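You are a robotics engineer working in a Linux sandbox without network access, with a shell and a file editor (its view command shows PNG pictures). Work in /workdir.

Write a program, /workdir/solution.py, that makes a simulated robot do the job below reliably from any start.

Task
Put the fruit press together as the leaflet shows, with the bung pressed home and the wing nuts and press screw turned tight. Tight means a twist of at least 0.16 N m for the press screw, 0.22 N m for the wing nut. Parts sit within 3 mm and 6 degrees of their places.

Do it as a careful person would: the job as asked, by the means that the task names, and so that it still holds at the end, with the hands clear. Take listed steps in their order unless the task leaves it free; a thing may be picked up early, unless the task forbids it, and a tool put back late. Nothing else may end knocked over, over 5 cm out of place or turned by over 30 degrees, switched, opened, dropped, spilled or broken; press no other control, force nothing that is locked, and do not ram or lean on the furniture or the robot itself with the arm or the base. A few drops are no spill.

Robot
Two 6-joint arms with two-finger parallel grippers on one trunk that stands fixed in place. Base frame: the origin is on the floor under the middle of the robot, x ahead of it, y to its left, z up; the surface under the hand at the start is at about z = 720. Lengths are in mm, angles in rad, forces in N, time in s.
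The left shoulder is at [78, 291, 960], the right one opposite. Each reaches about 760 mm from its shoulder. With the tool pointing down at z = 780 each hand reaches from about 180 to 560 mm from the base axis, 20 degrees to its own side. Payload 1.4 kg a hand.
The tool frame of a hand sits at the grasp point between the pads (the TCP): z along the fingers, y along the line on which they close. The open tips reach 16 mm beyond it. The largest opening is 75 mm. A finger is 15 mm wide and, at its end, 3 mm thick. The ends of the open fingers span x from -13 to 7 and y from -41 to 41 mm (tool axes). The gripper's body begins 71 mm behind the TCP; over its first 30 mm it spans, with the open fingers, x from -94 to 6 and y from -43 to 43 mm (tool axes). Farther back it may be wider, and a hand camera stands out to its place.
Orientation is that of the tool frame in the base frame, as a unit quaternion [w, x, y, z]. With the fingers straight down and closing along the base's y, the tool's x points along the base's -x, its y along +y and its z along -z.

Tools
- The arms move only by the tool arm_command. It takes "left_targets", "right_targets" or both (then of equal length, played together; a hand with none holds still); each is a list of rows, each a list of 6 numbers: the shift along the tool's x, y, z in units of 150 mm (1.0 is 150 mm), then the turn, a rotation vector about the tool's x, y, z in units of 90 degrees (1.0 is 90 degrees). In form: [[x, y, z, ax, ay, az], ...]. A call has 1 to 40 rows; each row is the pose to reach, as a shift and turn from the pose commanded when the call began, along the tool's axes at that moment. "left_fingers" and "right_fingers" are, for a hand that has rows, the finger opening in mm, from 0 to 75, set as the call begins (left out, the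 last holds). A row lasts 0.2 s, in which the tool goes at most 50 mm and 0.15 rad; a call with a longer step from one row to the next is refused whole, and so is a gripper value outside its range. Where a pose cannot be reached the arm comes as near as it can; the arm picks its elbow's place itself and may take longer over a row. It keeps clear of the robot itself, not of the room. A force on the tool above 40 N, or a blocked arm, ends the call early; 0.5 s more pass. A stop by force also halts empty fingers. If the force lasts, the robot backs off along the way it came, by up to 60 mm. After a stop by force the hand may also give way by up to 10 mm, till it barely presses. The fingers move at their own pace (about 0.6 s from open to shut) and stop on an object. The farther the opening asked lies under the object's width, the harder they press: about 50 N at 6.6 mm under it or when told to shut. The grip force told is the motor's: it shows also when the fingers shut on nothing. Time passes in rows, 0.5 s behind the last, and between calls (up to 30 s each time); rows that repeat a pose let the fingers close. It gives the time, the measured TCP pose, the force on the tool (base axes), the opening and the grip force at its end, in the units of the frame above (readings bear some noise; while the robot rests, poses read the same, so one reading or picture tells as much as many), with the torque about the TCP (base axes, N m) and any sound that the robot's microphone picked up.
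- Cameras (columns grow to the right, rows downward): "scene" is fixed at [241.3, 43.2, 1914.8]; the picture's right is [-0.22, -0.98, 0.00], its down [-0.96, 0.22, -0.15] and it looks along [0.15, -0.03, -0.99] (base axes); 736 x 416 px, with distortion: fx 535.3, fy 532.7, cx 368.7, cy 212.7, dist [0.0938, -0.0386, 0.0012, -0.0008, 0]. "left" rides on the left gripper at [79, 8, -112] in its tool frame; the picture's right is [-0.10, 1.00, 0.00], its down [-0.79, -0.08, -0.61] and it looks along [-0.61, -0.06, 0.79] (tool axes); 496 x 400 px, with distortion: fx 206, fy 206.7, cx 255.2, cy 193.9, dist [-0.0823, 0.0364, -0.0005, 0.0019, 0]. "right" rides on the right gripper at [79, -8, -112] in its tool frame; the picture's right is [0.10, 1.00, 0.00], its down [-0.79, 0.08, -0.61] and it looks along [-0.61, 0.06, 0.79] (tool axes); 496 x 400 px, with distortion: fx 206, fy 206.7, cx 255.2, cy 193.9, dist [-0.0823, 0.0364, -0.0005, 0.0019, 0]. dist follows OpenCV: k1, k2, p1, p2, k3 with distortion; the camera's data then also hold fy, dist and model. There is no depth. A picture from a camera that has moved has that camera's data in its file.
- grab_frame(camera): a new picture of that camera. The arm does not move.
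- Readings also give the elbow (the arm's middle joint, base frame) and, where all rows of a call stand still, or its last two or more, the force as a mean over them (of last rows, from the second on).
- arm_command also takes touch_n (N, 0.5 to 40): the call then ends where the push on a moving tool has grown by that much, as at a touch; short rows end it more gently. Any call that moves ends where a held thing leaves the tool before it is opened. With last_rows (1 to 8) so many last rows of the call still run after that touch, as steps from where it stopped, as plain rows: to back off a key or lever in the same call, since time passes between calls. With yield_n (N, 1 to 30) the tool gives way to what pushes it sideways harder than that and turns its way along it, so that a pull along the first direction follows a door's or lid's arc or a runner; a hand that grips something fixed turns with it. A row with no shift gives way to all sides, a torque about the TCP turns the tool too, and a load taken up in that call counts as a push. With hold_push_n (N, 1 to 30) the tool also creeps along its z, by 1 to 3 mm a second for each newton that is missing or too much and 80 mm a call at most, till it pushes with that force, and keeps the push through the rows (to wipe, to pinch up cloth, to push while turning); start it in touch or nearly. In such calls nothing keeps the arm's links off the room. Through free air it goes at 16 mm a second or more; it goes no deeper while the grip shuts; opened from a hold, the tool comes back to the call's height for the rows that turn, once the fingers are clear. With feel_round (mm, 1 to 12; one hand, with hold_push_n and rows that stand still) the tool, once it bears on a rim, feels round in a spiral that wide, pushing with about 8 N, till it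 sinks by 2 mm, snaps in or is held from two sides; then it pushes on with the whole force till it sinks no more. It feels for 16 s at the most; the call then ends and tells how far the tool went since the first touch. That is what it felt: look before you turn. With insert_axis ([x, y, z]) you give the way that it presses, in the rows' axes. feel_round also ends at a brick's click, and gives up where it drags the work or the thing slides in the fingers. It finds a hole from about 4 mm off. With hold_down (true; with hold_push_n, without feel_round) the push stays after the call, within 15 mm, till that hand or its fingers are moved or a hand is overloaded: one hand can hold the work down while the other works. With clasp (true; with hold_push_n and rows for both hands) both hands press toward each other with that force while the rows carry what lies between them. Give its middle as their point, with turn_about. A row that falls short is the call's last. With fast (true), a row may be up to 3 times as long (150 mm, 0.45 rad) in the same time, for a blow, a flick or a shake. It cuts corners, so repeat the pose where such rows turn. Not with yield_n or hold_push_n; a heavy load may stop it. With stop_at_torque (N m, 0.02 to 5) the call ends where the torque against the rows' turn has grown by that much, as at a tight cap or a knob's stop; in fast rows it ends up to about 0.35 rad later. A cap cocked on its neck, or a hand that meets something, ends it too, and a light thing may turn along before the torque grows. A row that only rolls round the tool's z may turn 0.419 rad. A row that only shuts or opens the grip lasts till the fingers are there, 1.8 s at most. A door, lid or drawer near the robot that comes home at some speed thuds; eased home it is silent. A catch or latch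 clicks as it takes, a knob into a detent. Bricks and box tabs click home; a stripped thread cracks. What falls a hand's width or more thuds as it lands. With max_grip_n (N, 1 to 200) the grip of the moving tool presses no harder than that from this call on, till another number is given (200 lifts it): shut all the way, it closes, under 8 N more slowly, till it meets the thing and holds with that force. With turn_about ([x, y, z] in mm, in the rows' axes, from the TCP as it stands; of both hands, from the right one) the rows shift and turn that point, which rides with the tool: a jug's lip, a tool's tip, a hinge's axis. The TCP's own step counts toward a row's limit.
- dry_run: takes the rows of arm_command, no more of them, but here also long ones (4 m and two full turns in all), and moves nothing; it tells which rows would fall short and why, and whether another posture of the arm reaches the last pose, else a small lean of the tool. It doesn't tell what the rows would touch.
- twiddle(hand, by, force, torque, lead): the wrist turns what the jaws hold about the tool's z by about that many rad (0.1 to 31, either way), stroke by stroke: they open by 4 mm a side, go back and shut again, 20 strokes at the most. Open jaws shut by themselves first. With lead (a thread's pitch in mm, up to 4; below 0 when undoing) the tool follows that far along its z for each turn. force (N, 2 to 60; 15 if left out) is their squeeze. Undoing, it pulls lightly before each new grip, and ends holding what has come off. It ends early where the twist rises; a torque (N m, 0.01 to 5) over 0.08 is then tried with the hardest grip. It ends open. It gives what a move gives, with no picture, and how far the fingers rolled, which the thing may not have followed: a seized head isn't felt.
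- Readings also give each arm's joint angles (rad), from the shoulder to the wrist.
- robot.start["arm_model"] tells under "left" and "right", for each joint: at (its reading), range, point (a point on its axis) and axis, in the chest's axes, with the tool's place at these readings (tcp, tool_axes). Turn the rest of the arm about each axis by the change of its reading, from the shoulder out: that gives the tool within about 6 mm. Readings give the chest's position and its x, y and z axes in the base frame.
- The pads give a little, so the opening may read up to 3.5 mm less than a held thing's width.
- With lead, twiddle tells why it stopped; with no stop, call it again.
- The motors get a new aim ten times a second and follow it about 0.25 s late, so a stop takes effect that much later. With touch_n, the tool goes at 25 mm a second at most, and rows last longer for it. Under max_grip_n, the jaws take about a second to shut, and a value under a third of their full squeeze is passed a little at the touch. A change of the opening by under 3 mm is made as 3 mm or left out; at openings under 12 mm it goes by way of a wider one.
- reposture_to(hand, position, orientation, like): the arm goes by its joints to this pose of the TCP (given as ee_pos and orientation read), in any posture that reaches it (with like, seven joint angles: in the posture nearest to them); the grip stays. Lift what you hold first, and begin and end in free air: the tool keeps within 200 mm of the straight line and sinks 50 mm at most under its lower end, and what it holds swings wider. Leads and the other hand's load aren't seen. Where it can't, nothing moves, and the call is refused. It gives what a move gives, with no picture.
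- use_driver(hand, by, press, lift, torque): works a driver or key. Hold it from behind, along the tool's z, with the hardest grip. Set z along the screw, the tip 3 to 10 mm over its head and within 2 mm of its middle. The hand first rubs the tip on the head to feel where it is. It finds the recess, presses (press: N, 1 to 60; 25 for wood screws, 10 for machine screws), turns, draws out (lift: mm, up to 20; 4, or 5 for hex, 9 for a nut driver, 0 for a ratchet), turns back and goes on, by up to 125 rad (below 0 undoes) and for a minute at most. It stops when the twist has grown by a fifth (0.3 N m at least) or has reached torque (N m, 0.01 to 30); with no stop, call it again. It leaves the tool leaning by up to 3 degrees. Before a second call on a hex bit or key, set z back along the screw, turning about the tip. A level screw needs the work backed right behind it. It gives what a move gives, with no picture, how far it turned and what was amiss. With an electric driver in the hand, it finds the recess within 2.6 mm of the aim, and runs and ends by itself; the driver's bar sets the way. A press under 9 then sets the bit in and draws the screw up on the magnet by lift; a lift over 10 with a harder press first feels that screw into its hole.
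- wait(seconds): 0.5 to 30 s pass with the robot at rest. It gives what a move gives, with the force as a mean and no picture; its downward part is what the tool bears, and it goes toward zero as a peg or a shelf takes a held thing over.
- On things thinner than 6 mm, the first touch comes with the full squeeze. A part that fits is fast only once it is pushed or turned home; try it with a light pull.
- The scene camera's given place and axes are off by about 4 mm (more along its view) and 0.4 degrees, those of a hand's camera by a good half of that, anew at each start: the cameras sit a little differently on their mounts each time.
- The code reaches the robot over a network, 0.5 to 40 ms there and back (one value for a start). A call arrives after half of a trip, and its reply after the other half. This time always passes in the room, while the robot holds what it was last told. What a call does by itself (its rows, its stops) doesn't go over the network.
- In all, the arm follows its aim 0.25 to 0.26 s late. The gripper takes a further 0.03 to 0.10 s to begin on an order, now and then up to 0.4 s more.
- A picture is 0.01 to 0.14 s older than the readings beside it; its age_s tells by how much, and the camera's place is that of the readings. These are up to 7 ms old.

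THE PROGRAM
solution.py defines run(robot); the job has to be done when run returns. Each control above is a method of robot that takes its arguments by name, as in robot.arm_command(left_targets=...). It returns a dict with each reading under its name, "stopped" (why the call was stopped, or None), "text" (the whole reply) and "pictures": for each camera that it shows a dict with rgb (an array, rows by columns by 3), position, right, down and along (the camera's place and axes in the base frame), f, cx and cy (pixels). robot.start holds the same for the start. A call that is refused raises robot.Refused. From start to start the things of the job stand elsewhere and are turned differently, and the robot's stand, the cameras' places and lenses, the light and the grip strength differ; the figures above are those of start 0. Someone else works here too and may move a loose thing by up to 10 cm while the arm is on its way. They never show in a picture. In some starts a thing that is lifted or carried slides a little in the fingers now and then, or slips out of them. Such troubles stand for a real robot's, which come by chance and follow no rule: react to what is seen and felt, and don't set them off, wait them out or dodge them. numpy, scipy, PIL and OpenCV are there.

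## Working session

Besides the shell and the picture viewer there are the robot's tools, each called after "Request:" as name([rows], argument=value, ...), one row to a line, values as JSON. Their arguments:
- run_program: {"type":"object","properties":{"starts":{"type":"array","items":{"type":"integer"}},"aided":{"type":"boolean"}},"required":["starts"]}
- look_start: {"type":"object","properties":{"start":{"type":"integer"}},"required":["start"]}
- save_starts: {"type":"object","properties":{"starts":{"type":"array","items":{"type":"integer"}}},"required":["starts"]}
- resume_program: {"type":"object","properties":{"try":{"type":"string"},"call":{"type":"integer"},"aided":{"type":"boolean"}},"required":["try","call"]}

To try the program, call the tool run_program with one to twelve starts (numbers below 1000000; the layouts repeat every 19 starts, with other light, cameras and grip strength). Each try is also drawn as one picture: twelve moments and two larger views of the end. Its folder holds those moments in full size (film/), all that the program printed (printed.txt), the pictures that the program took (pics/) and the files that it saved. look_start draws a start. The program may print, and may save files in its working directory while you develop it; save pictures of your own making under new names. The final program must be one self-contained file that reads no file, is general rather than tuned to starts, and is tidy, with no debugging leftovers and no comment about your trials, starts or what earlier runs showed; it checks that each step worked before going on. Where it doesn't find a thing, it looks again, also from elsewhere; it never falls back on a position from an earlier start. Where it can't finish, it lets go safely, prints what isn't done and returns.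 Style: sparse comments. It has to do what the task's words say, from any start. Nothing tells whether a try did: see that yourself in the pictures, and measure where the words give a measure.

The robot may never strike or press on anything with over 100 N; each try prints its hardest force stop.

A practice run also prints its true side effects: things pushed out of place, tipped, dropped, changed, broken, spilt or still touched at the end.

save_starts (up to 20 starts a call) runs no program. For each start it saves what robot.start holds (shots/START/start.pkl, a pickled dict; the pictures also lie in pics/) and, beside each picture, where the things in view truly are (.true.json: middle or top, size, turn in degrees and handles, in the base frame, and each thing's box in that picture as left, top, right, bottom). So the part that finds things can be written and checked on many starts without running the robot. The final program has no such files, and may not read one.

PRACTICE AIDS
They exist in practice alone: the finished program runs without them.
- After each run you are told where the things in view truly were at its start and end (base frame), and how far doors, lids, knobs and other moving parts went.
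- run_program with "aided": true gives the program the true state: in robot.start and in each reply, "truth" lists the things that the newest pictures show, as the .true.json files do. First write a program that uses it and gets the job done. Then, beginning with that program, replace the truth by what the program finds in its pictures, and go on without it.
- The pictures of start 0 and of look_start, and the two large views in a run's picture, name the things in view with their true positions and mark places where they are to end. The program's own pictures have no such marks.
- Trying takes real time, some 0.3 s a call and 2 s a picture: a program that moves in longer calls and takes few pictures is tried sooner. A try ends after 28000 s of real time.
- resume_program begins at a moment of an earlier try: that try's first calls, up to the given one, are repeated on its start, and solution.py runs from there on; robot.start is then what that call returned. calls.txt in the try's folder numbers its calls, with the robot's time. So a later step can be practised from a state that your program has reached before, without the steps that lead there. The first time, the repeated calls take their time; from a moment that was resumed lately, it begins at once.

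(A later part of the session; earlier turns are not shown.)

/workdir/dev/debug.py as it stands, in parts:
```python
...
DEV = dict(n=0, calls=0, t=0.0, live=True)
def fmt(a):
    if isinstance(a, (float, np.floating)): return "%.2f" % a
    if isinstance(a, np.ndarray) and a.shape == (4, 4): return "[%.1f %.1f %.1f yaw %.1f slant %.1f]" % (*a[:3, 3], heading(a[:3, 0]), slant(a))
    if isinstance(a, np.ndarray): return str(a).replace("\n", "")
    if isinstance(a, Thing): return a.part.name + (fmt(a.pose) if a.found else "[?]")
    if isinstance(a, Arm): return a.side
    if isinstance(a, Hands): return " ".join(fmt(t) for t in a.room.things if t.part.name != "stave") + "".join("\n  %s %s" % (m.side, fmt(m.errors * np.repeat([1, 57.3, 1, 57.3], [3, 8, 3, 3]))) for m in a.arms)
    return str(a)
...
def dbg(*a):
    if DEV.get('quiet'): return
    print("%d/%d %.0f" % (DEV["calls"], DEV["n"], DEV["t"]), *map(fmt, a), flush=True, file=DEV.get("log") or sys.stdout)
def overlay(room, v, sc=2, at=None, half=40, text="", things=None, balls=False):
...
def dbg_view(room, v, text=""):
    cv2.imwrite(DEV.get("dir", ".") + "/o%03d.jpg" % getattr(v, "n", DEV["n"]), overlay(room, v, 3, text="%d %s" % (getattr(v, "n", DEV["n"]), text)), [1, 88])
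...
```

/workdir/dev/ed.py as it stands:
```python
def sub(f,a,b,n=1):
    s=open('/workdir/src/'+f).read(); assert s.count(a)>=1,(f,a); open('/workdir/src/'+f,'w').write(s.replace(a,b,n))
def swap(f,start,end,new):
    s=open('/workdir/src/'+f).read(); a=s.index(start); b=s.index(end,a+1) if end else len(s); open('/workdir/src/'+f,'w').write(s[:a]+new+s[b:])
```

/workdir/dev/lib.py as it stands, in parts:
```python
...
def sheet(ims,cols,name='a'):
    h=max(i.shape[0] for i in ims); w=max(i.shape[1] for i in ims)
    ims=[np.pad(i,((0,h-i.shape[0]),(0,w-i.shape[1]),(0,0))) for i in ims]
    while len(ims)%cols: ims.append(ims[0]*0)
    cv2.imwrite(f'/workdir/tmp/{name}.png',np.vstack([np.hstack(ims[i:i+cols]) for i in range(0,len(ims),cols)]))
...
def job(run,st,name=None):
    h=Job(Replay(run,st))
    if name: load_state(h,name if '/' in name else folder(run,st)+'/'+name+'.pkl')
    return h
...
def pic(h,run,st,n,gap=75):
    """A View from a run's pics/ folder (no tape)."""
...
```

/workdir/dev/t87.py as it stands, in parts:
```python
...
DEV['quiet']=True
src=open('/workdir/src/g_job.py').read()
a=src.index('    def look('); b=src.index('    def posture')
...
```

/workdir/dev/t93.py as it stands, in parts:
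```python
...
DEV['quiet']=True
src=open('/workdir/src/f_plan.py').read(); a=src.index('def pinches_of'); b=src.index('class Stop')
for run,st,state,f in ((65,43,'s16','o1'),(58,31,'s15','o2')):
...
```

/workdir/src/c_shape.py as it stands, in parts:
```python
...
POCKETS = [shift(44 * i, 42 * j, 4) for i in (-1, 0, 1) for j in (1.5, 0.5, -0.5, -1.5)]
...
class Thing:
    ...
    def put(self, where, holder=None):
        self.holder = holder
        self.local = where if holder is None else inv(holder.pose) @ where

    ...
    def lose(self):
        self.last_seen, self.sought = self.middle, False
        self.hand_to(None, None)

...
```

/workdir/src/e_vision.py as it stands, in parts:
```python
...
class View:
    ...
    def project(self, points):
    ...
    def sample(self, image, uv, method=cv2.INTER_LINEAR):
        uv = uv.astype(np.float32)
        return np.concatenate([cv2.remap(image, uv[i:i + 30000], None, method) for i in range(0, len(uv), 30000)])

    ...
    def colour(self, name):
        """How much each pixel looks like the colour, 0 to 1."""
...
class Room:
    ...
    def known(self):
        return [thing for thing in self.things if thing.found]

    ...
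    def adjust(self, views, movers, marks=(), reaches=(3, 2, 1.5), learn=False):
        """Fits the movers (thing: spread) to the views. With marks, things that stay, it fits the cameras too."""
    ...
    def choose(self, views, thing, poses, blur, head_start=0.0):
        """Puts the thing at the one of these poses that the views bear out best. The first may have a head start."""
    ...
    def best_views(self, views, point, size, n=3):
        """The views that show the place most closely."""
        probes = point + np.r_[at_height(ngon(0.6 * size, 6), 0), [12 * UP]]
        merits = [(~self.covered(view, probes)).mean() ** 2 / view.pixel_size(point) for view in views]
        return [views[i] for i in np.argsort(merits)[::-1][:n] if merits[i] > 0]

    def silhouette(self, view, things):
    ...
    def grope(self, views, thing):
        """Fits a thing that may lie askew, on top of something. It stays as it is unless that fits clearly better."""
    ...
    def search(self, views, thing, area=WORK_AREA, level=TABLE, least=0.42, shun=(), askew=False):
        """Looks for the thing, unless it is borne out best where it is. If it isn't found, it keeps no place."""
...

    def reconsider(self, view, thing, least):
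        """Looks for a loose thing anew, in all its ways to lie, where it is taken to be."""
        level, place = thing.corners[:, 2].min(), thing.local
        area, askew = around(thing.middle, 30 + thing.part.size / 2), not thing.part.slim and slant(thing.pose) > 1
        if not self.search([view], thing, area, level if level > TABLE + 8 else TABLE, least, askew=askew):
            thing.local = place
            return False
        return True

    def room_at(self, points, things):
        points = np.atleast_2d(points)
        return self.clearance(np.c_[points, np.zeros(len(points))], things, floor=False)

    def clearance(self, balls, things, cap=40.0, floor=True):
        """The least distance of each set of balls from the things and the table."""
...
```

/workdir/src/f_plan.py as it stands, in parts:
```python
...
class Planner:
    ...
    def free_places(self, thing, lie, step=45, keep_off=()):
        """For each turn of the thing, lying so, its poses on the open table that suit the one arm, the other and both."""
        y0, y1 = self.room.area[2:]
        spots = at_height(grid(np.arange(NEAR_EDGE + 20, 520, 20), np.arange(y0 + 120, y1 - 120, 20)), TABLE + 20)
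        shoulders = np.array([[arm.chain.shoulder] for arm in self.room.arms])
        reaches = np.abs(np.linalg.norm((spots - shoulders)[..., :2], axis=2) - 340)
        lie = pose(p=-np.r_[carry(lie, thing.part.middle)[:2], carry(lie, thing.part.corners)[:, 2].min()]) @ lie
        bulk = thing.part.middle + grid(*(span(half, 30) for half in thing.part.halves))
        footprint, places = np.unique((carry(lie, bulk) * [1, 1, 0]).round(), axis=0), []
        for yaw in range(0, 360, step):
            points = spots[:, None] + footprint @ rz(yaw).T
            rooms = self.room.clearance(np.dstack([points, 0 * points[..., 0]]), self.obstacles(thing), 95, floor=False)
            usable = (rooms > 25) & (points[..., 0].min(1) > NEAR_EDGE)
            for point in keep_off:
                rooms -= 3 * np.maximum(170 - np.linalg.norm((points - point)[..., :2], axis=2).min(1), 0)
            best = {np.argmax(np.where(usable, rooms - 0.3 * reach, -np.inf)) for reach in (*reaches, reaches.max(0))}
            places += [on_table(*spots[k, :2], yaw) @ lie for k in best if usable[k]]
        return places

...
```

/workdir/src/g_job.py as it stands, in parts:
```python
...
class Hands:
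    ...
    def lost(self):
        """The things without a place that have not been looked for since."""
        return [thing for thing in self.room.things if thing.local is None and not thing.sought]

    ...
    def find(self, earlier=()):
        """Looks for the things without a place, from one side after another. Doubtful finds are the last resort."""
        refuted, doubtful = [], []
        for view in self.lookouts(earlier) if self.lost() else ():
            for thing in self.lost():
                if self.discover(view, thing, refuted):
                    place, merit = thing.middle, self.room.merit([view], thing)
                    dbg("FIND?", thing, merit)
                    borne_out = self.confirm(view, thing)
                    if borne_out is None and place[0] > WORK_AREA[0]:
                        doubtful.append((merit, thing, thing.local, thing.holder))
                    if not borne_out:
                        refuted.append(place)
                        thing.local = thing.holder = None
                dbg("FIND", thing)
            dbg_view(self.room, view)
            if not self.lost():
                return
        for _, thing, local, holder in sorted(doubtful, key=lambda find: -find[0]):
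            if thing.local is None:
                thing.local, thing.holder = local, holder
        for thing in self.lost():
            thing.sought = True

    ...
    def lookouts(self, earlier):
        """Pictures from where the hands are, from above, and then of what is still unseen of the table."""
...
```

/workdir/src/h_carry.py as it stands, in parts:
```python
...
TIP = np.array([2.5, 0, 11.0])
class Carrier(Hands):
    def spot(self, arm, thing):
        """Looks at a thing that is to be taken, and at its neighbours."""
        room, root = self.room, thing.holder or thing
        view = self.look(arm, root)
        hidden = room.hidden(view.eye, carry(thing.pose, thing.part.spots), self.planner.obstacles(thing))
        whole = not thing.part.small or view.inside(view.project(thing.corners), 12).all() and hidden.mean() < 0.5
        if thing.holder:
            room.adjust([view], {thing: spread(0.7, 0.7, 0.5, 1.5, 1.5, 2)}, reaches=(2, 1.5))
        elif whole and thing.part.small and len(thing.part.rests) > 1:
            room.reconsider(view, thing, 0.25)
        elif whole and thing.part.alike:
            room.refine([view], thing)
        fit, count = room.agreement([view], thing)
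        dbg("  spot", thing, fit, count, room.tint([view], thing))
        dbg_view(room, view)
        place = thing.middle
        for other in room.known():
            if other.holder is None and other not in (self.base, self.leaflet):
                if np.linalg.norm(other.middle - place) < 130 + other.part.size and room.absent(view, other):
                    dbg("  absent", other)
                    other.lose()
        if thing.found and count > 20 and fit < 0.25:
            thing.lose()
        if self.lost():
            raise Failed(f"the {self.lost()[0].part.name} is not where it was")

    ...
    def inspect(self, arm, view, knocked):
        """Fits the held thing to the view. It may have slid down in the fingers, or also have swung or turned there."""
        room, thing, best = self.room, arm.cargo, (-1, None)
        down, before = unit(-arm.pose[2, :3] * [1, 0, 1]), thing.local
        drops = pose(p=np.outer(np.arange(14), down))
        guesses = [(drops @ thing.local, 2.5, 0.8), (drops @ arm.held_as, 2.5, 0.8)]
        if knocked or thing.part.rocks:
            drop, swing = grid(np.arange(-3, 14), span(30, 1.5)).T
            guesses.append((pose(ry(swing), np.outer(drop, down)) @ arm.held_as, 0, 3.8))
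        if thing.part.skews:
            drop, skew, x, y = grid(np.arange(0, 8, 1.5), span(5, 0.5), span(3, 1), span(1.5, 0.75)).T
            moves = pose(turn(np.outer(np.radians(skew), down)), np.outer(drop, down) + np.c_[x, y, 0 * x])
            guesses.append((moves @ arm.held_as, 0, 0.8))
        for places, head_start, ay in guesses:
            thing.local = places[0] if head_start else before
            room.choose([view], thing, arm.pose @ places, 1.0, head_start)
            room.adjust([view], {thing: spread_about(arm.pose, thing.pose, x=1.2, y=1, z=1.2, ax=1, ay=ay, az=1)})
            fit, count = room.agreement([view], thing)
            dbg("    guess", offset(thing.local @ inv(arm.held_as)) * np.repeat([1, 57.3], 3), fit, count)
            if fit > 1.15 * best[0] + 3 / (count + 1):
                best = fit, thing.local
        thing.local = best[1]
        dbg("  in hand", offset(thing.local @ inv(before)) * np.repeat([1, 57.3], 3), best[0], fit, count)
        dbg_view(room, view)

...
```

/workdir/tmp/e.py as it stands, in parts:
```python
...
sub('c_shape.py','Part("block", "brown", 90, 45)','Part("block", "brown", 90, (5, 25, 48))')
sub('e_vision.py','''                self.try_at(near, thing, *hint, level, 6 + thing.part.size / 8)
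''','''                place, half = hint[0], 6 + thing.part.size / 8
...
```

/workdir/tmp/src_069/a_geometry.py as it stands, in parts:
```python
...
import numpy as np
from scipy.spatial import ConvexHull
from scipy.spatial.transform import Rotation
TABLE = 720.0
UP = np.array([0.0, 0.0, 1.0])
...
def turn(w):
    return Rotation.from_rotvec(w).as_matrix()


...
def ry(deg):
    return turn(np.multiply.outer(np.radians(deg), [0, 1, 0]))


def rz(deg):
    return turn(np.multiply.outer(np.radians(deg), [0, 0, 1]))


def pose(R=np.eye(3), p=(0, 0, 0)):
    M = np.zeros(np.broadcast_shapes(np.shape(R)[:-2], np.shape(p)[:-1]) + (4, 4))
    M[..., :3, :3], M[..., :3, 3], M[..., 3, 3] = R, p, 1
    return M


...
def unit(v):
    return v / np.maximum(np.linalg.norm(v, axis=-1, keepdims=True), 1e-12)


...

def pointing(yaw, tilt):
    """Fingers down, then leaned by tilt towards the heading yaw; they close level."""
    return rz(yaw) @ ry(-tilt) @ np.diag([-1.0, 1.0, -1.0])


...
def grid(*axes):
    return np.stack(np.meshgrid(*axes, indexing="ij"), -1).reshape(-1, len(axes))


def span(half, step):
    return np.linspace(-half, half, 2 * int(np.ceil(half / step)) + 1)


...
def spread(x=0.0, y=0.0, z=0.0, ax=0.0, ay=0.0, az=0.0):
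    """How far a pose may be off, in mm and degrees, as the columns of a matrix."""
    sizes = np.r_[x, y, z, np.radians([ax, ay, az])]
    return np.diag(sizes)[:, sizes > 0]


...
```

View /workdir/tmp/a.png

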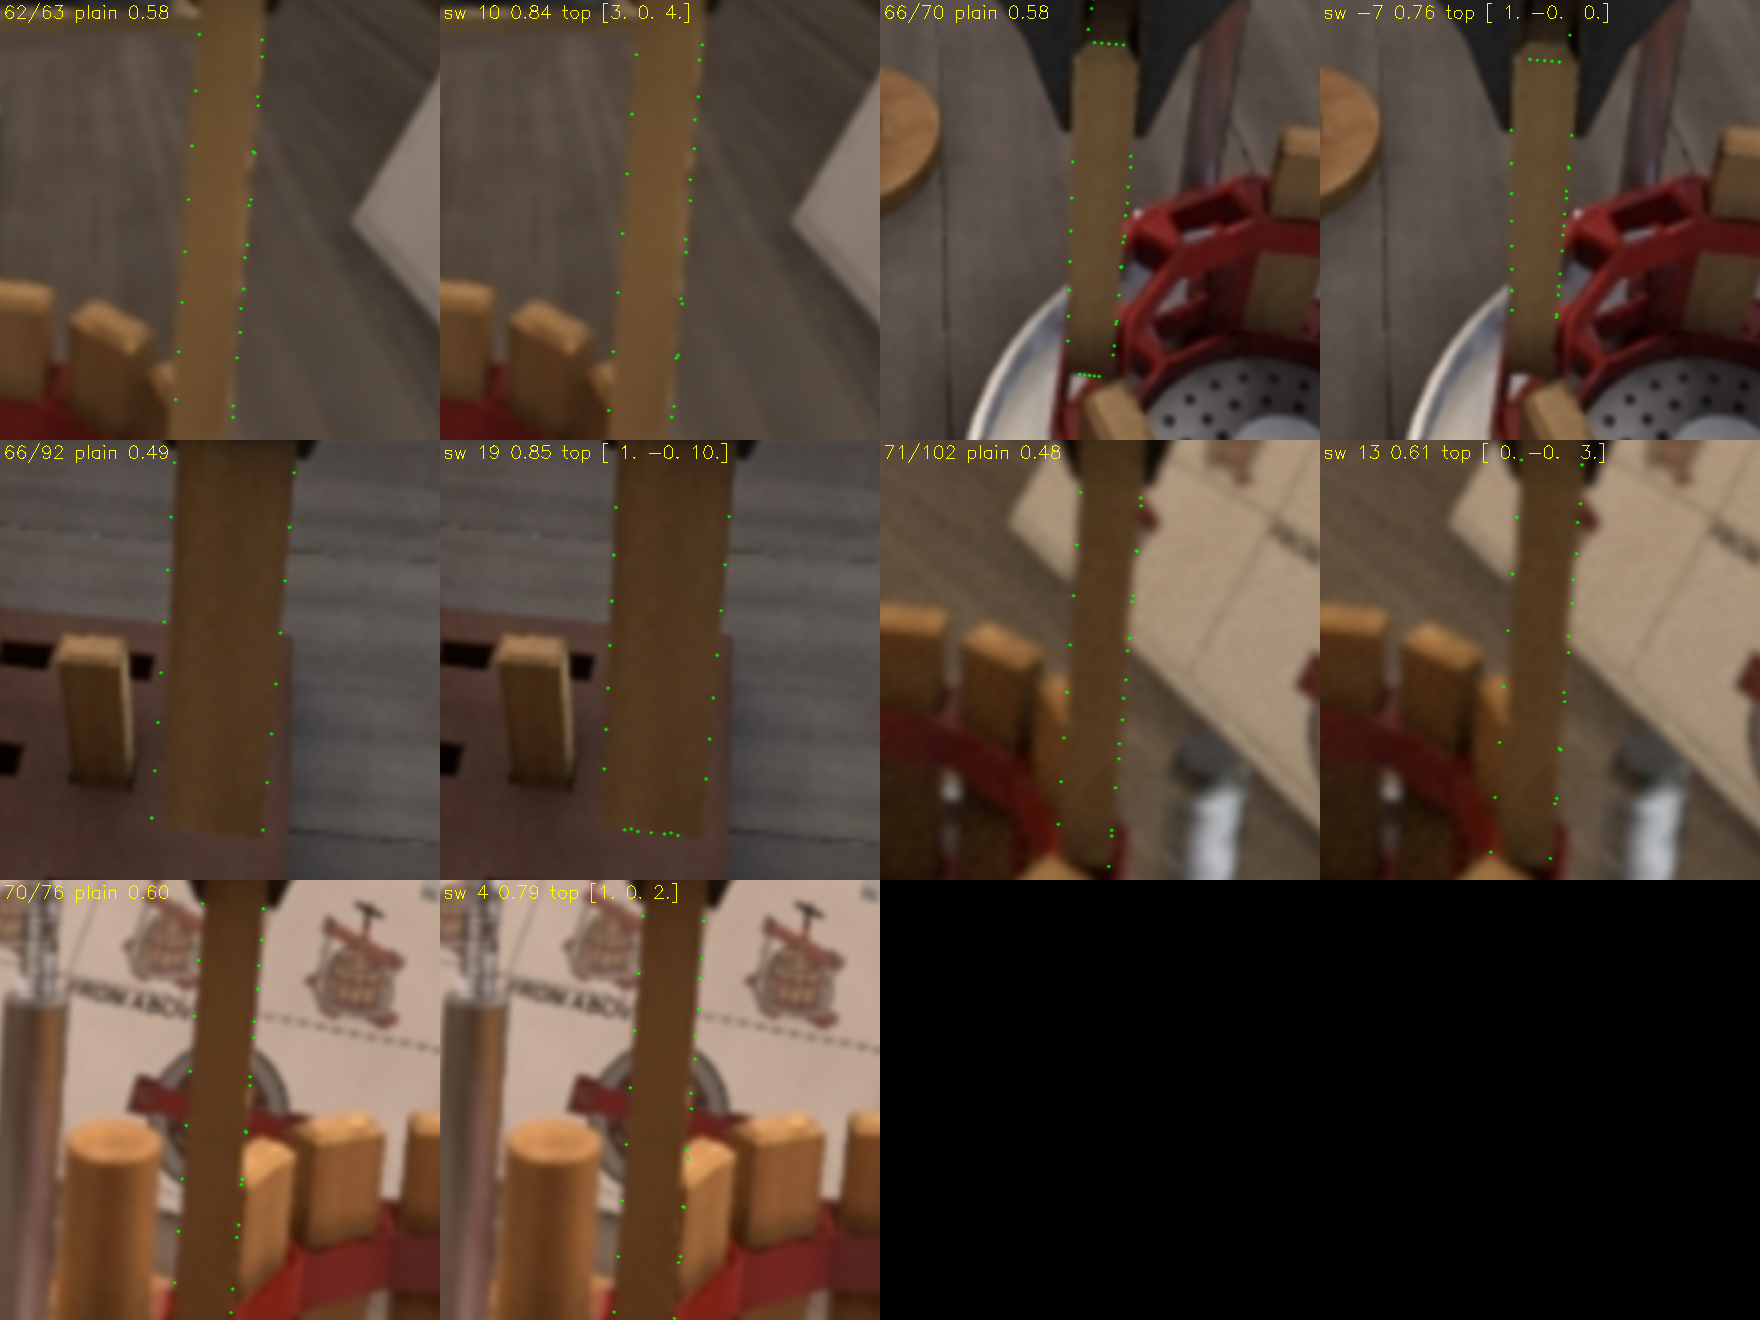

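```bash
cd /workdir && python3 - <<'E'
import glob,re,numpy as np
np.set_printoptions(precision=1,suppress=True)
for f in sorted(glob.glob('runs/06[2-9]_start*/log.txt')+glob.glob('runs/070_start*/log.txt')):
    cur=None; L=open(f).read().split('\n')
    for i,l in enumerate(L):
        m=re.search(r' plan (\S+)',l)
        if m: cur=m.group(1)
        if 'SLOT' in l: cur='stave'
        m=re.search(r'in hand \[(.*?)\] (\S+) (\S+) (\d+)',l)
        if m and cur=='stave':
            d=np.array(m.group(1).split(),float)
            if np.linalg.norm(d[:3])>2.5 or abs(d[4])>3:
                nxt=next((x for x in L[i:] if 'FAILED' in x or 'PLACED' in x),'')
                print(f[5:16],l.split()[0],d,m.group(2),'|',' '.join(nxt.split()[2:9])[:50] if 'FAILED' in nxt else 'placed')
E
```

```text
065_start39 381/85 [ 2.5 -0.3  2.5  0.2 -0.4  0.1] 0.69 | placed
065_start40 355/75 [ 1.5 -0.8  2.  -0.8 -0.  -0.1] 0.60 | placed
065_start42 298/67 [ 1.6  0.6  3.3 -0.3 -0.7 -0.5] 0.70 | placed
065_start42 374/84 [ 2.1 -0.1  5.1  0.3  0.5 -0.1] 0.62 | placed
065_start42 426/95 [ 1.1  0.3  2.7 -0.1  0.3 -0.1] 0.69 | placed
065_start42 449/100 [ 1.9  0.4  1.9 -0.2  0.4 -0.7] 0.60 | placed
066_start45 238/51 [-2.3 -0.   1.7 -0.3 -0.1 -0.8] 0.66 | placed
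066_start45 365/77 [ 2.8  0.1  2.  -0.1  0.3 -0.3] 0.79 | placed
066_start45 390/82 [ 1.3 -0.3  2.8 -0.   0.3 -0. ] 0.59 | placed
066_start47 257/58 [ 1.6 -0.1  3.   0.  -0.2 -0.1] 0.74 | placed
066_start48 459/100 [ 2.6  0.7  4.   0.3  0.5 -0.1] 0.77 | placed
067_start53 180/38 [ 5.5 -0.   8.1  0.3 -0.3  0.2] 0.76 | placed
067_start53 371/73 [ 7.6 -0.1  6.4 -0.6 -0.1 -0.2] 0.77 | placed
067_start56 357/72 [ 7.2 -0.1  8.5 -0.1  0.1  0.1] 0.27 | placed
067_start56 464/104 [ 2.4 -0.1 10.5  0.1 -0.1 -0. ] 0.26 | placed
067_start56 466/105 [ 2.8 -0.6 12.5 -0.4 -0.   0.1] 0.33 | placed
067_start56 553/132 [ 5.   0.1  6.3 -0.1  0.4  0.2] 0.22 | placed
067_start56 672/178 [-6.5 -0.5  8.9  0.1 -0.2  0. ] 0.69 | placed
067_start56 704/183 [ 1.3  0.1  2.4  0.  -0.6 -0.1] 0.20 | FAILED the stave doesn't go in
067_start56 837/213 [ 0.9 -0.3  2.9 -0.1  0.6  0.1] 0.30 | placed
067_start56 860/220 [ 4.6 -0.   7.7  0.5 -0.1 -0.4] 0.32 | placed
068_start56 288/61 [ 0.6  0.4  2.7 -0.1  0.2 -0.3] 0.69 | placed
068_start56 336/71 [ 2.   0.4  2.6  0.1 -0.6  0. ] 0.69 | placed
068_start58 266/64 [ 4.8  0.   6.   0.1 -0.1 -0.6] 0.63 | placed
068_start58 454/111 [ 6.   0.6  7.5  0.6 -0.2  0.5] 0.74 | placed
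068_start59 278/60 [ 2.7  0.1  0.   0.9  0.3 -0.1] 0.68 | placed
068_start60 403/82 [ 2.5 -0.3  0.7  0.1  0.   0.2] 0.68 | placed
069_start62 244/53 [ 5.2  1.1  5.  -0.  -0.3  0.4] 0.66 | placed
069_start64 244/52 [-2.9  0.5  2.3  0.1  0.2  0.3] 0.70 | placed
069_start66 392/90 [3.3 0.1 8.3 0.1 0.2 0. ] 0.61 | FAILED the stave doesn't go in
069_start66 394/91 [ 3.1 -0.1  8.2  0.1 -0.2  0. ] 0.79 | FAILED the stave doesn't go in
069_start66 410/92 [-10.9  -0.   -5.4  -0.2  26.4   0. ] 0.49 | placed
069_start66 413/93 [  3.8   0.2  -1.7   0.3 -11.9  -0.3] 0.85 | placed
069_start66 482/108 [ 4.6  0.1  9.1  0.2 -0.4 -0. ] 0.81 | placed
070_start70 496/101 [ 2.9  0.6  3.8 -0.  -0.1 -0.3] 0.59 | placed
070_start71 259/58 [ 1.9 -0.1  4.1 -0.2  0.4  0.1] 0.56 | placed
070_start71 265/59 [-2.8 -0.1 -5.7  0.1  1.1  0.2] 0.62 | placed
070_start71 358/79 [ 1.2  0.5  2.7 -0.7 -0.5 -0.6] 0.68 | placed
070_start71 456/101 [ 3.8 -0.3  5.  -0.3 -0.4  0.1] 0.68 | placed
```

```bash
cd /workdir && cp -r src tmp/src_071 && cat dev/ed.py && grep -n "rocks\|skews" src/*.py && cat > /tmp/edit1.py <<'E'
from ed import *
sub('e_vision.py','''    def reconsider(self, view, thing, least):''','''    def votes(self, views, thing, cells):
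        """For each point, how much the views show the thing's colour there, where no other thing accounts for it."""
        alike, votes, voters = [other for other in self.known() if other.part.colour == thing.part.colour], 0.0, 1.5
        for view in views:
            free, uv = 1 - np.float32(cv2.dilate(self.silhouette(view, alike), np.ones((5, 5)))), view.project(cells)
            votes = votes + view.sample(free * view.colour(thing.part.colour), uv)
            voters = voters + view.sample(free, uv)
        return votes / voters

    def trace(self, views, stave):
        """Looks in all the views together for a stave that leans on something or lies on top of it."""
        low, step = np.r_[stave.last_seen[:2] - 200, TABLE], 4
        cells = low + step * grid(range(100), range(100), range(40))
        votes = self.votes(views, stave, cells.reshape(-1, 1000, 3)).ravel()
        seeds = np.argsort(-votes)[:3000]
        seeds = cells[seeds[[self.room_at(cells[k], self.known()) > 0 for k in seeds]]]
        dbg("trace", len(seeds), np.sort(votes)[[-1, -100, -1000]])

    def reconsider(self, view, thing, least):''')
E
cat > dev/t113.py <<'E'
from lib import *
def case():
    h=job(74,80,'s11'); room=h.room; DEV['log']=io.StringIO()
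    for s,k in zip(h.staves[5:8],(2,3,7)): s.local=POCKETS[k]
    s=h.staves[7]; s.lose()
    ns=[519,520,521,523,525,527,529,531,533,535,538,541,545,548,551,553,556,558,562]
    views=[pic(h,72,80,n) for n in ns]; DEV['log']=None
    return h,s,views
if __name__=='__main__':
    h,s,views=case()
    print([ (fmt(t), t.holder and t.holder.part.name) for t in h.staves])
    sheet([overlay(h.room,v,1,text=v.n) for v in views[:12] if v.n!=521],4)
E
cd dev && python3 t113.py
```

```text
def sub(f,a,b,n=1):
    s=open('/workdir/src/'+f).read(); assert s.count(a)>=1,(f,a); open('/workdir/src/'+f,'w').write(s.replace(a,b,n))
def swap(f,start,end,new):
    s=open('/workdir/src/'+f).read(); a=s.index(start); b=s.index(end,a+1) if end else len(s); open('/workdir/src/'+f,'w').write(s[:a]+new+s[b:])
src/c_shape.py:13:        self.rocks = self.skews = False
src/c_shape.py:235:    cage.frame, cage.alike, cage.skews = np.eye(4), list(pose(rz([30, 60, 90, 120, 150]))), True
src/c_shape.py:290:    nut.alike, nut.rocks = list(pose(rz([-30, -15, 15, 30]))), True
src/h_carry.py:160:        if knocked or thing.part.rocks:
src/h_carry.py:163:        if thing.part.skews:
[('stave[509.7 63.9 745.2 yaw -104.8 slant 0.0]', 'basket cage'), ('stave[549.5 -4.6 745.2 yaw -14.8 slant 0.0]', 'basket cage'), ('stave[441.3 24.1 745.2 yaw -14.8 slant 0.0]', 'basket cage'), ('stave[480.8 63.8 745.2 yaw -74.8 slant 0.0]', 'basket cage'), ('stave[481.0 -44.4 745.2 yaw 75.2 slant 0.0]', 'basket cage'), ('stave[496.8 -267.6 724.2 yaw 0.5 slant 0.0]', 'rack'), ('stave[497.2 -309.6 724.2 yaw 0.5 slant 0.0]', 'rack'), ('stave[?]', None), ('stave[534.9 49.5 745.2 yaw 45.2 slant 0.0]', 'basket cage'), ('stave[455.9 -29.9 745.2 yaw 45.2 slant 0.0]', 'basket cage'), ('stave[549.4 24.4 745.2 yaw 15.2 slant 0.0]', 'basket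 cage'), ('stave[441.3 -4.9 745.2 yaw 15.2 slant 0.0]', 'basket cage')]
```

View /workdir/tmp/a.png

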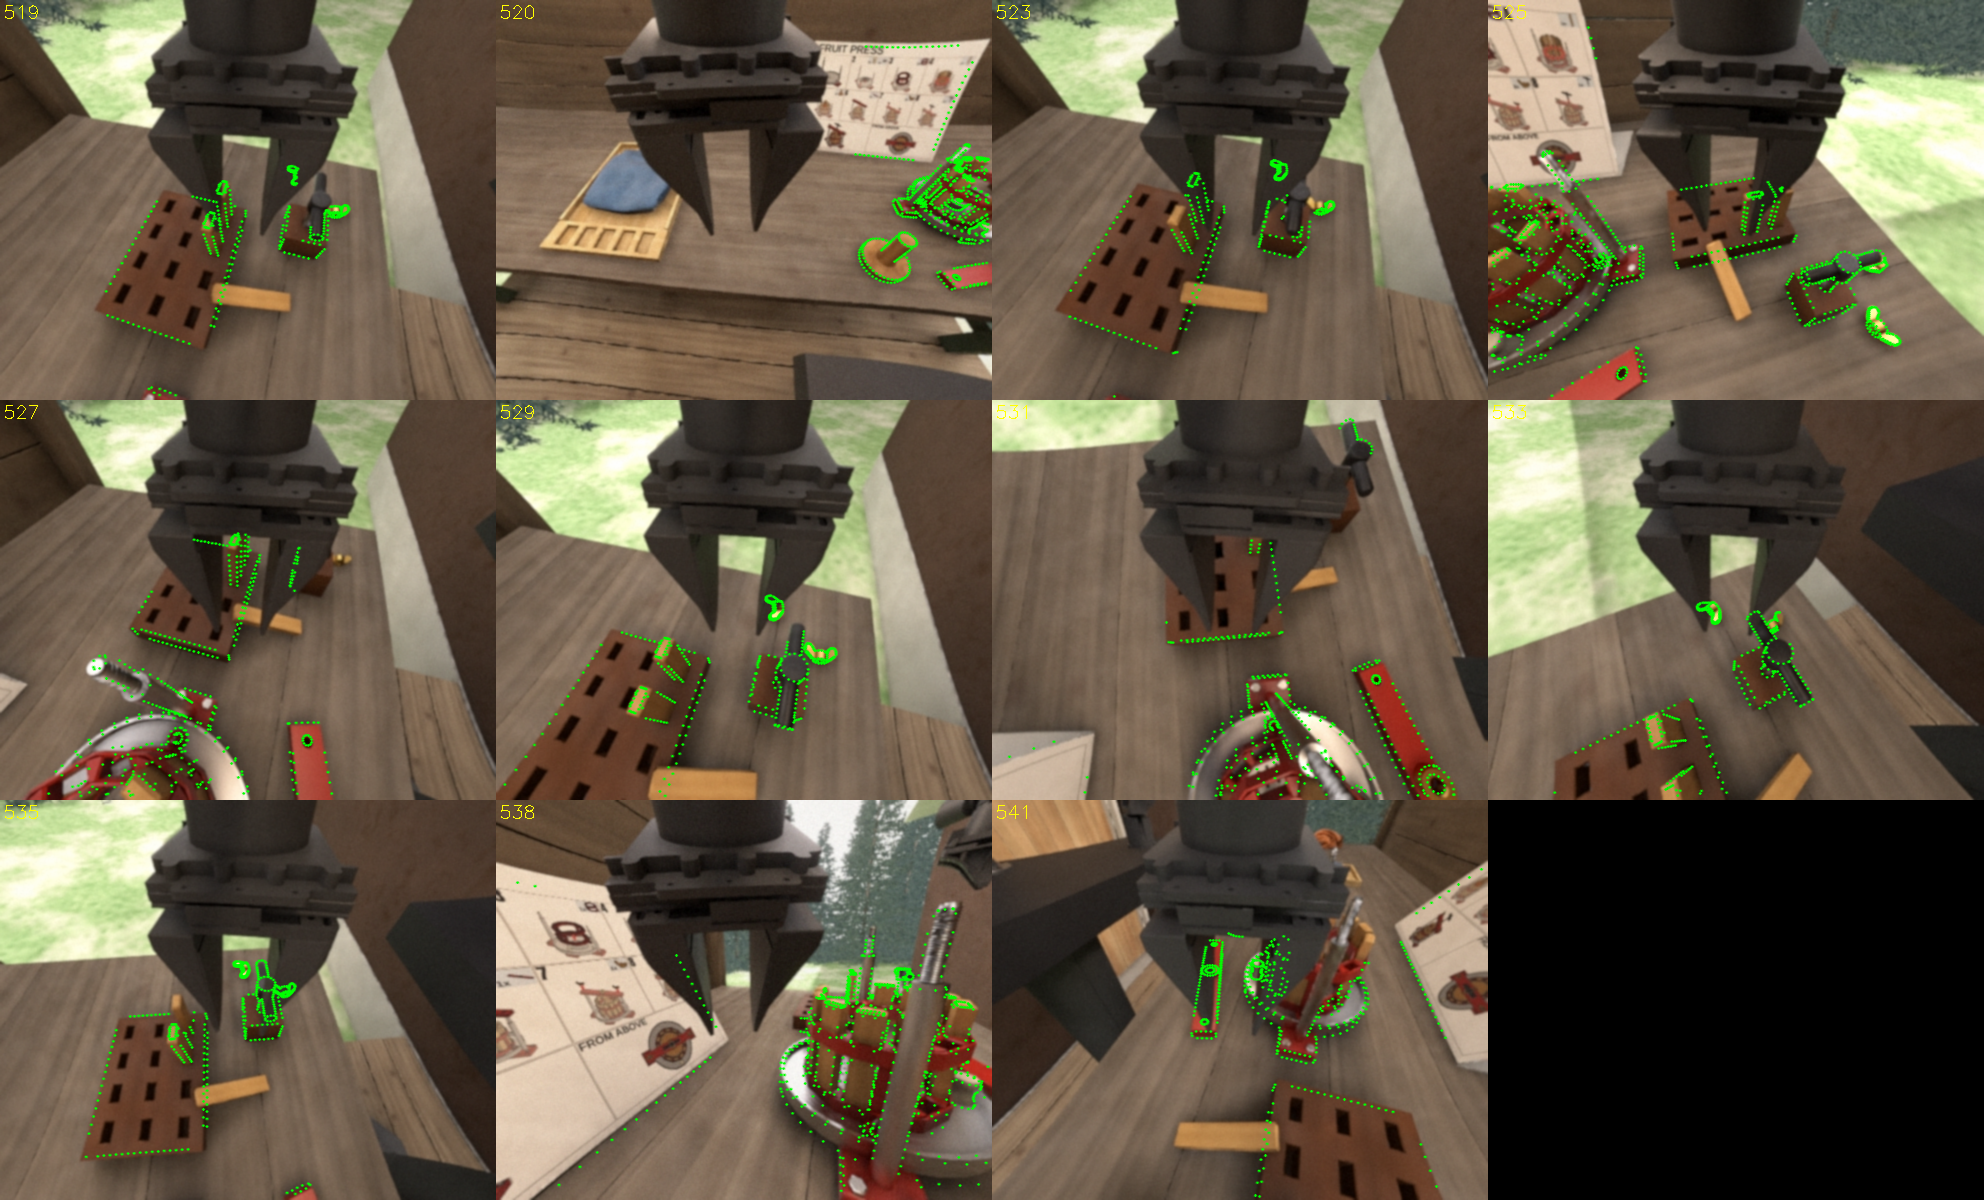

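```bash
cd /workdir && cat > /tmp/edit1.py <<'E'
from ed import *
sub('e_vision.py','''    def reconsider(self, view, thing, least):''','''    def rods(self, views, thing):
        """Poses of a long thing, but for its roll, where the views agree on its colour and nothing else explains that."""
        low, step, shape = np.r_[thing.last_seen[:2] - 200, TABLE], 4, (100, 100, 40)
        cells, votes, voters = low + step * grid(*map(range, shape)), 0.0, 2.0
        alike = [other for other in self.known() if other.part.colour == thing.part.colour]
        for view in views:
            free = np.float32(1 - cv2.dilate(self.silhouette(view, alike), np.ones((5, 5))))
            uv = view.project(cells).reshape(-1, 1000, 2)
            votes = votes + view.sample(free * view.colour(thing.part.colour), uv)
            voters = voters + view.sample(free, uv)
        votes = (votes / voters).reshape(shape)
        middles = cells[np.argsort(-votes, None)[:1500]]
        middles = middles[self.clearance(np.c_[middles, 0 * middles[:, 0]][:, None], self.known()) > 1]
        yaws, slants = grid(np.arange(0, 360, 10), np.arange(0, 91, 7.5)).T
        turns = rz(yaws) @ ry(slants)
        lines = middles[:, None, None] + turns[:, None, :, 2] * (thing.part.halves[2] * span(0.9, 0.225))[:, None]
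        scores = map_coordinates(votes, ((lines - low) / step).T, order=1).mean(0).T
        for _ in range(4 if len(middles) else 0):
            i, j = np.unravel_index(scores.argmax(), scores.shape)
            dbg("  rod", middles[i], yaws[j], slants[j], scores[i, j])
            yield pose(turns[j], middles[i])
            scores[np.linalg.norm(middles - middles[i], axis=1) < 12] = 0

    def trace(self, views, thing):
        """Looks in all the views together for a stave that leans on something or lies on top of it."""
        marks, best = [other for other in self.known() if other.holder is None], (0.4, None)
        ways = pose(rz(np.arange(0, 180, 15)))[:, None] @ pose(p=grid(span(3, 1.5), span(3, 1.5), span(8, 2)))
        for rod in list(self.rods(views, thing)):
            thing.local = None
            near = self.best_views(views, rod[:3, 3], thing.part.size, 4)
            poses = rod @ ways.reshape(-1, 4, 4) @ pose(p=-thing.part.middle)
            thing.put(poses[0])
            for blur in (3.0, 2.0):
                self.choose(near, thing, poses, blur)
            self.adjust(near, {thing: spread(3, 3, 3, 4, 4, 4)}, marks, (5, 4, 3, 2, 1.5))
            merit = self.merit(near, thing) if near else 0
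            dbg("  traced", thing, thing.middle, merit)
            if merit > best[0]:
                best = merit, thing.pose
        thing.local = best[1]

    def reconsider(self, view, thing, least):''')
sub('a_geometry.py','from scipy.spatial import ConvexHull','from scipy.ndimage import map_coordinates\nfrom scipy.spatial import ConvexHull')
E
PYTHONPATH=dev python3 /tmp/edit1.py && cd dev && sed -i 's/pic(h,72,80,n) for/pic(h,72,80,n,30) for/' t113.py && cat > t114.py <<'E'
from t113 import *
h,s,views=case(); t=time.time(); h.room.trace(views,s); print(time.time()-t,fmt(s))
if s.found: sheet([overlay(h.room,v,3,at=s.middle,half=70,text=v.n,things=[s]) for v in views if v.n in (519,523,525,527,529,535,541,521)],4)
E
python3 t114.py
```

```text
398/82 650   rod [ 437.19 -217.23  740.  ] 20.00 67.50 0.66
398/82 650   rod [ 429.19 -221.23  748.  ] 20.00 52.50 0.63
398/82 650   rod [ 437.19 -213.23  752.  ] 10.00 52.50 0.62
398/82 650   rod [ 441.19 -225.23  732.  ] 10.00 75.00 0.61
398/82 650   traced stave[395.5 -238.0 722.4 yaw 80.9 slant 66.6] [ 436.5  -219.64  741.88] 0.31
398/82 650   traced stave[385.8 -234.3 715.2 yaw 171.2 slant 56.0] [ 425.12 -224.01  742.57] 0.47
398/82 650   traced stave[399.4 -228.1 725.2 yaw 46.2 slant 55.7] [ 438.89 -219.01  752.77] 0.23
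398/82 650   traced stave[392.7 -230.7 724.2 yaw 1.3 slant 70.0] [ 437.83 -221.54  741.  ] 0.68
2.453481435775757 stave[392.7 -230.7 724.2 yaw 1.3 slant 70.0]
```

View /workdir/tmp/a.png

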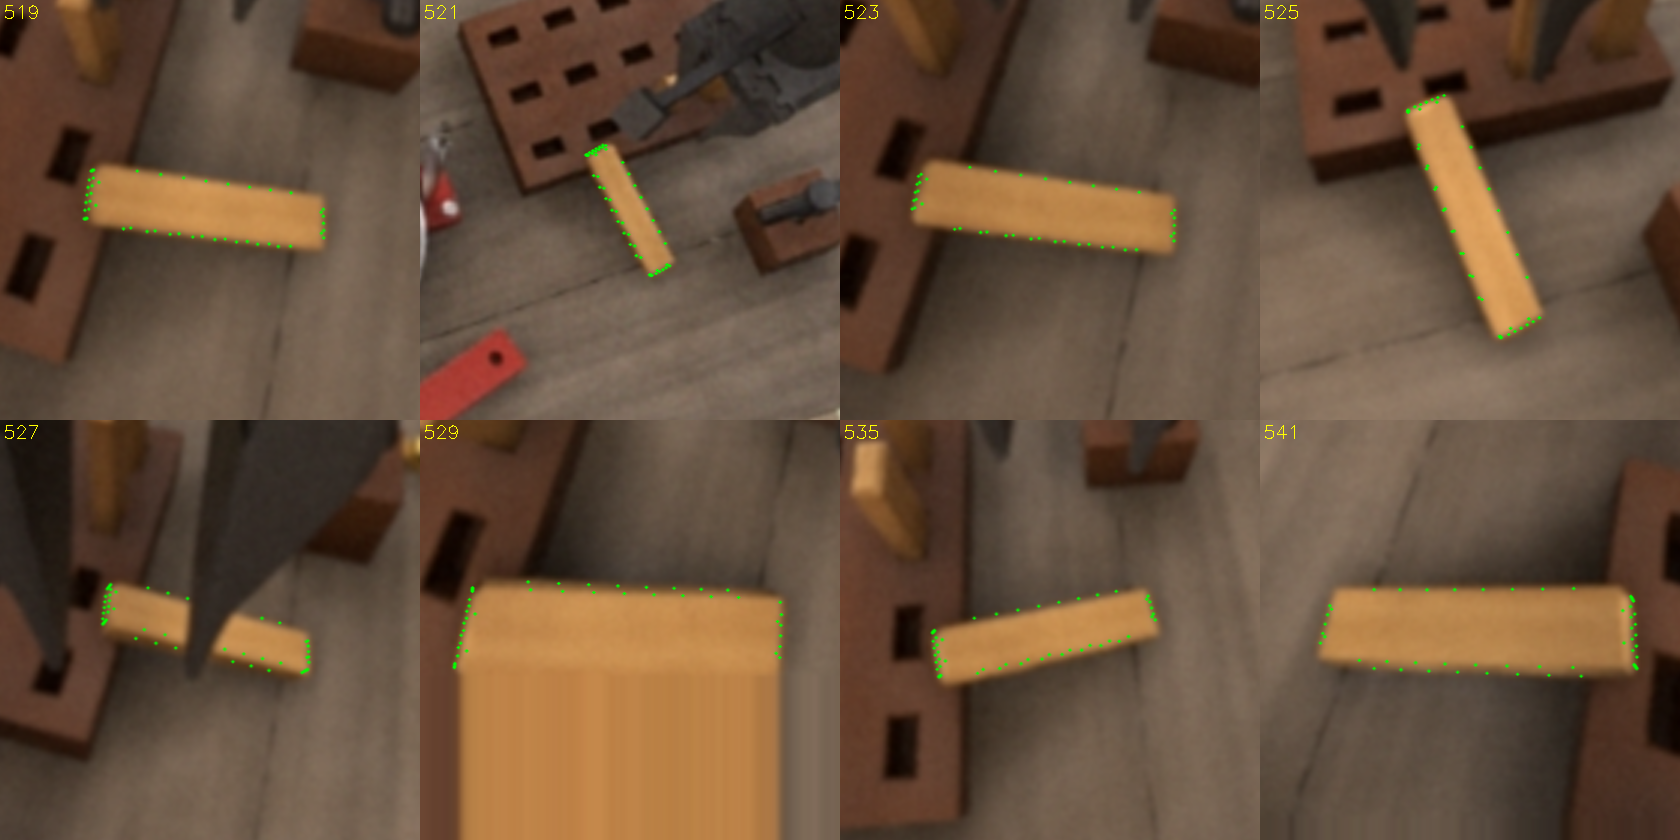

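```bash
cd /workdir && cat > /tmp/edit2.py <<'E'
from ed import *
swap('e_vision.py','    def trace(self','    def reconsider(self','''    def trace(self, views, thing):
        """Looks in all the views together for a stave that leans on something or lies on top of it."""
        marks, best = [other for other in self.known() if other.holder is None], (0.42, None)
        for rod, roll in itertools.product(self.rods(views, thing), (0, 90, 45, 135)):
            thing.local = None
            near = self.best_views(views, rod[:3, 3], thing.part.size, 4)
            if near and best[0] < 0.62:
                self.adjust(near, {}, marks)
                thing.put(rod @ pose(rz(roll), -thing.part.middle))
                self.grope(near, thing)
                self.adjust(near, {thing: spread(2, 2, 2, 3, 3, 3)}, marks)
                dbg("  traced", thing, thing.middle, self.merit(near, thing))
                if self.merit(near, thing) > best[0]:
                    best = self.merit(near, thing), thing.pose
        thing.local = best[1]

''')
sub('e_vision.py','''        low, step, shape = np.r_[thing.last_seen[:2] - 200, TABLE], 4, (100, 100, 40)''','''        low, step, shape = np.r_[thing.last_seen[:2] - 200, TABLE], 4, (100, 100, 40)''')
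sub('g_job.py','''        refuted, doubtful = [], []
        for view in self.lookouts(earlier) if self.lost() else ():
''','''        views, refuted, doubtful = [], [], []
        for view in self.lookouts(earlier) if self.lost() else ():
            views.append(view)
''')
sub('g_job.py','''        for _, thing, local, holder in sorted(doubtful''','''        for stave in self.staves:
            if stave in self.lost():
                self.room.trace(views, stave)
                dbg("TRACE", stave)
        for _, thing, local, holder in sorted(doubtful''')
sub('a_geometry.py','''def pointing(yaw, tilt):''','''def levelled(M):
    """M turned by the least that sets one of its axes upright."""
    axis = M[:3, np.abs(M[2, :3]).argmax()]
    axis = axis * np.sign(axis[2])
    return pose(turn(np.arccos(min(axis[2], 1)) * unit(np.cross(axis, UP)))) @ M


def pointing(yaw, tilt):''')
sub('f_plan.py','''        lie = pose(p=-np.r_[''','''        lie = lie if thing.part.small else levelled(lie)
        lie = pose(p=-np.r_[''')
sub('h_carry.py','''            drop, swing = grid(np.arange(-3, 14), span(30, 1.5)).T
            guesses.append((pose(ry(swing), np.outer(drop, down)) @ arm.held_as, 0, 3.8))
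''','''            drop, swing = grid(np.arange(-3, 14), span(30, 1.5)).T
            pivot = TIP if thing in self.staves else np.zeros(3)
            guesses.append((pose(ry(swing), pivot + np.outer(drop, down)) @ pose(p=-pivot) @ arm.held_as, 0, 3.8))
''')
sub('h_carry.py','''        dbg_view(room, view)

    def sight(''','''        dbg_view(room, view)
        slid = np.linalg.norm((thing.local - arm.held_as)[:3, 3])
        if thing in self.staves and not knocked and slid > 4 and best[0] < 0.52:
            self.inspect(arm, view, True)

    def sight(''')
E
PYTHONPATH=dev python3 /tmp/edit2.py && cd dev && python3 t114.py && python3 t110.py | grep -v "^[45][0-9][0-9] \|best"
```

```text
398/82 650   rod [ 437.19 -217.23  740.  ] 20.00 67.50 0.66
398/82 650   rod [ 429.19 -221.23  748.  ] 20.00 52.50 0.63
398/82 650   rod [ 437.19 -213.23  752.  ] 10.00 52.50 0.62
398/82 650   rod [ 441.19 -225.23  732.  ] 10.00 75.00 0.61
398/82 650   traced stave[390.5 -230.6 730.0 yaw -2.4 slant 72.3] [ 436.29 -221.3   744.86] 0.66
2.198765277862549 stave[390.5 -230.6 730.0 yaw -2.4 slant 72.3]
tool in stave at hover [ -1.8   0.8 126. ]
398/82 650     guess [-0.26  0.14 -0.55  0.28  0.08 -0.06] 0.55 49
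398/82 650     guess [-0.26  0.14 -0.55  0.28  0.08 -0.06] 0.55 49
398/82 650   in hand [-0.26  0.14 -0.55  0.28  0.08 -0.06] 0.55 0.55 49
398/82 650     guess [ 2.64  0.4   5.41  0.88  0.06 -0.23] 0.48 48
398/82 650     guess [ 2.73  0.33  5.78  0.81  0.01 -0.27] 0.45 48
398/82 650   in hand [ 2.91  0.26  5.96  0.6  -0.03 -0.17] 0.48 0.45 48
398/82 650     guess [ 2.89  0.55  5.54  1.07  0.06 -0.25] 0.44 47
398/82 650     guess [ 2.73  0.33  5.78  0.81  0.01 -0.27] 0.45 48
398/82 650     guess [-1.16  0.15  7.01  0.64 17.01 -0.23] 0.66 52
398/82 650   in hand [-5.27 -0.28  2.61 -0.2  16.95  0.13] 0.66 0.66 52
398/82 650     guess [-0.92  0.4   6.94  0.67 17.42 -0.41] 0.65 47
398/82 650     guess [ 2.75  0.27  5.92  0.64  0.02 -0.35] 0.41 48
398/82 650   in hand [ 0.19  0.24 -0.07  0.01  0.41 -0.18] 0.65 0.41 48
398/82 650     guess [ 1.37  0.37 11.2   1.08 17.61 -0.37] 0.57 50
398/82 650     guess [ 2.37  0.29  5.76  0.81  0.02 -0.31] 0.51 49
398/82 650     guess [-1.33  0.29 11.04  0.78 26.05 -0.43] 0.62 49
398/82 650   in hand [ 2.26  0.03  4.25  0.4   0.19 -0.02] 0.57 0.62 49
398/82 650     guess [ 6.61  0.03 22.62  1.18 18.68 -0.19] 0.53 53
398/82 650     guess [ 1.84  0.17  6.05  0.87 -0.01 -0.34] 0.44 51
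398/82 650     guess [-1.37  0.11 10.93  0.73 25.77 -0.21] 0.57 53
398/82 650   in hand [ 5.03 -0.33 11.44  0.13  1.07  0.17] 0.53 0.57 53
```

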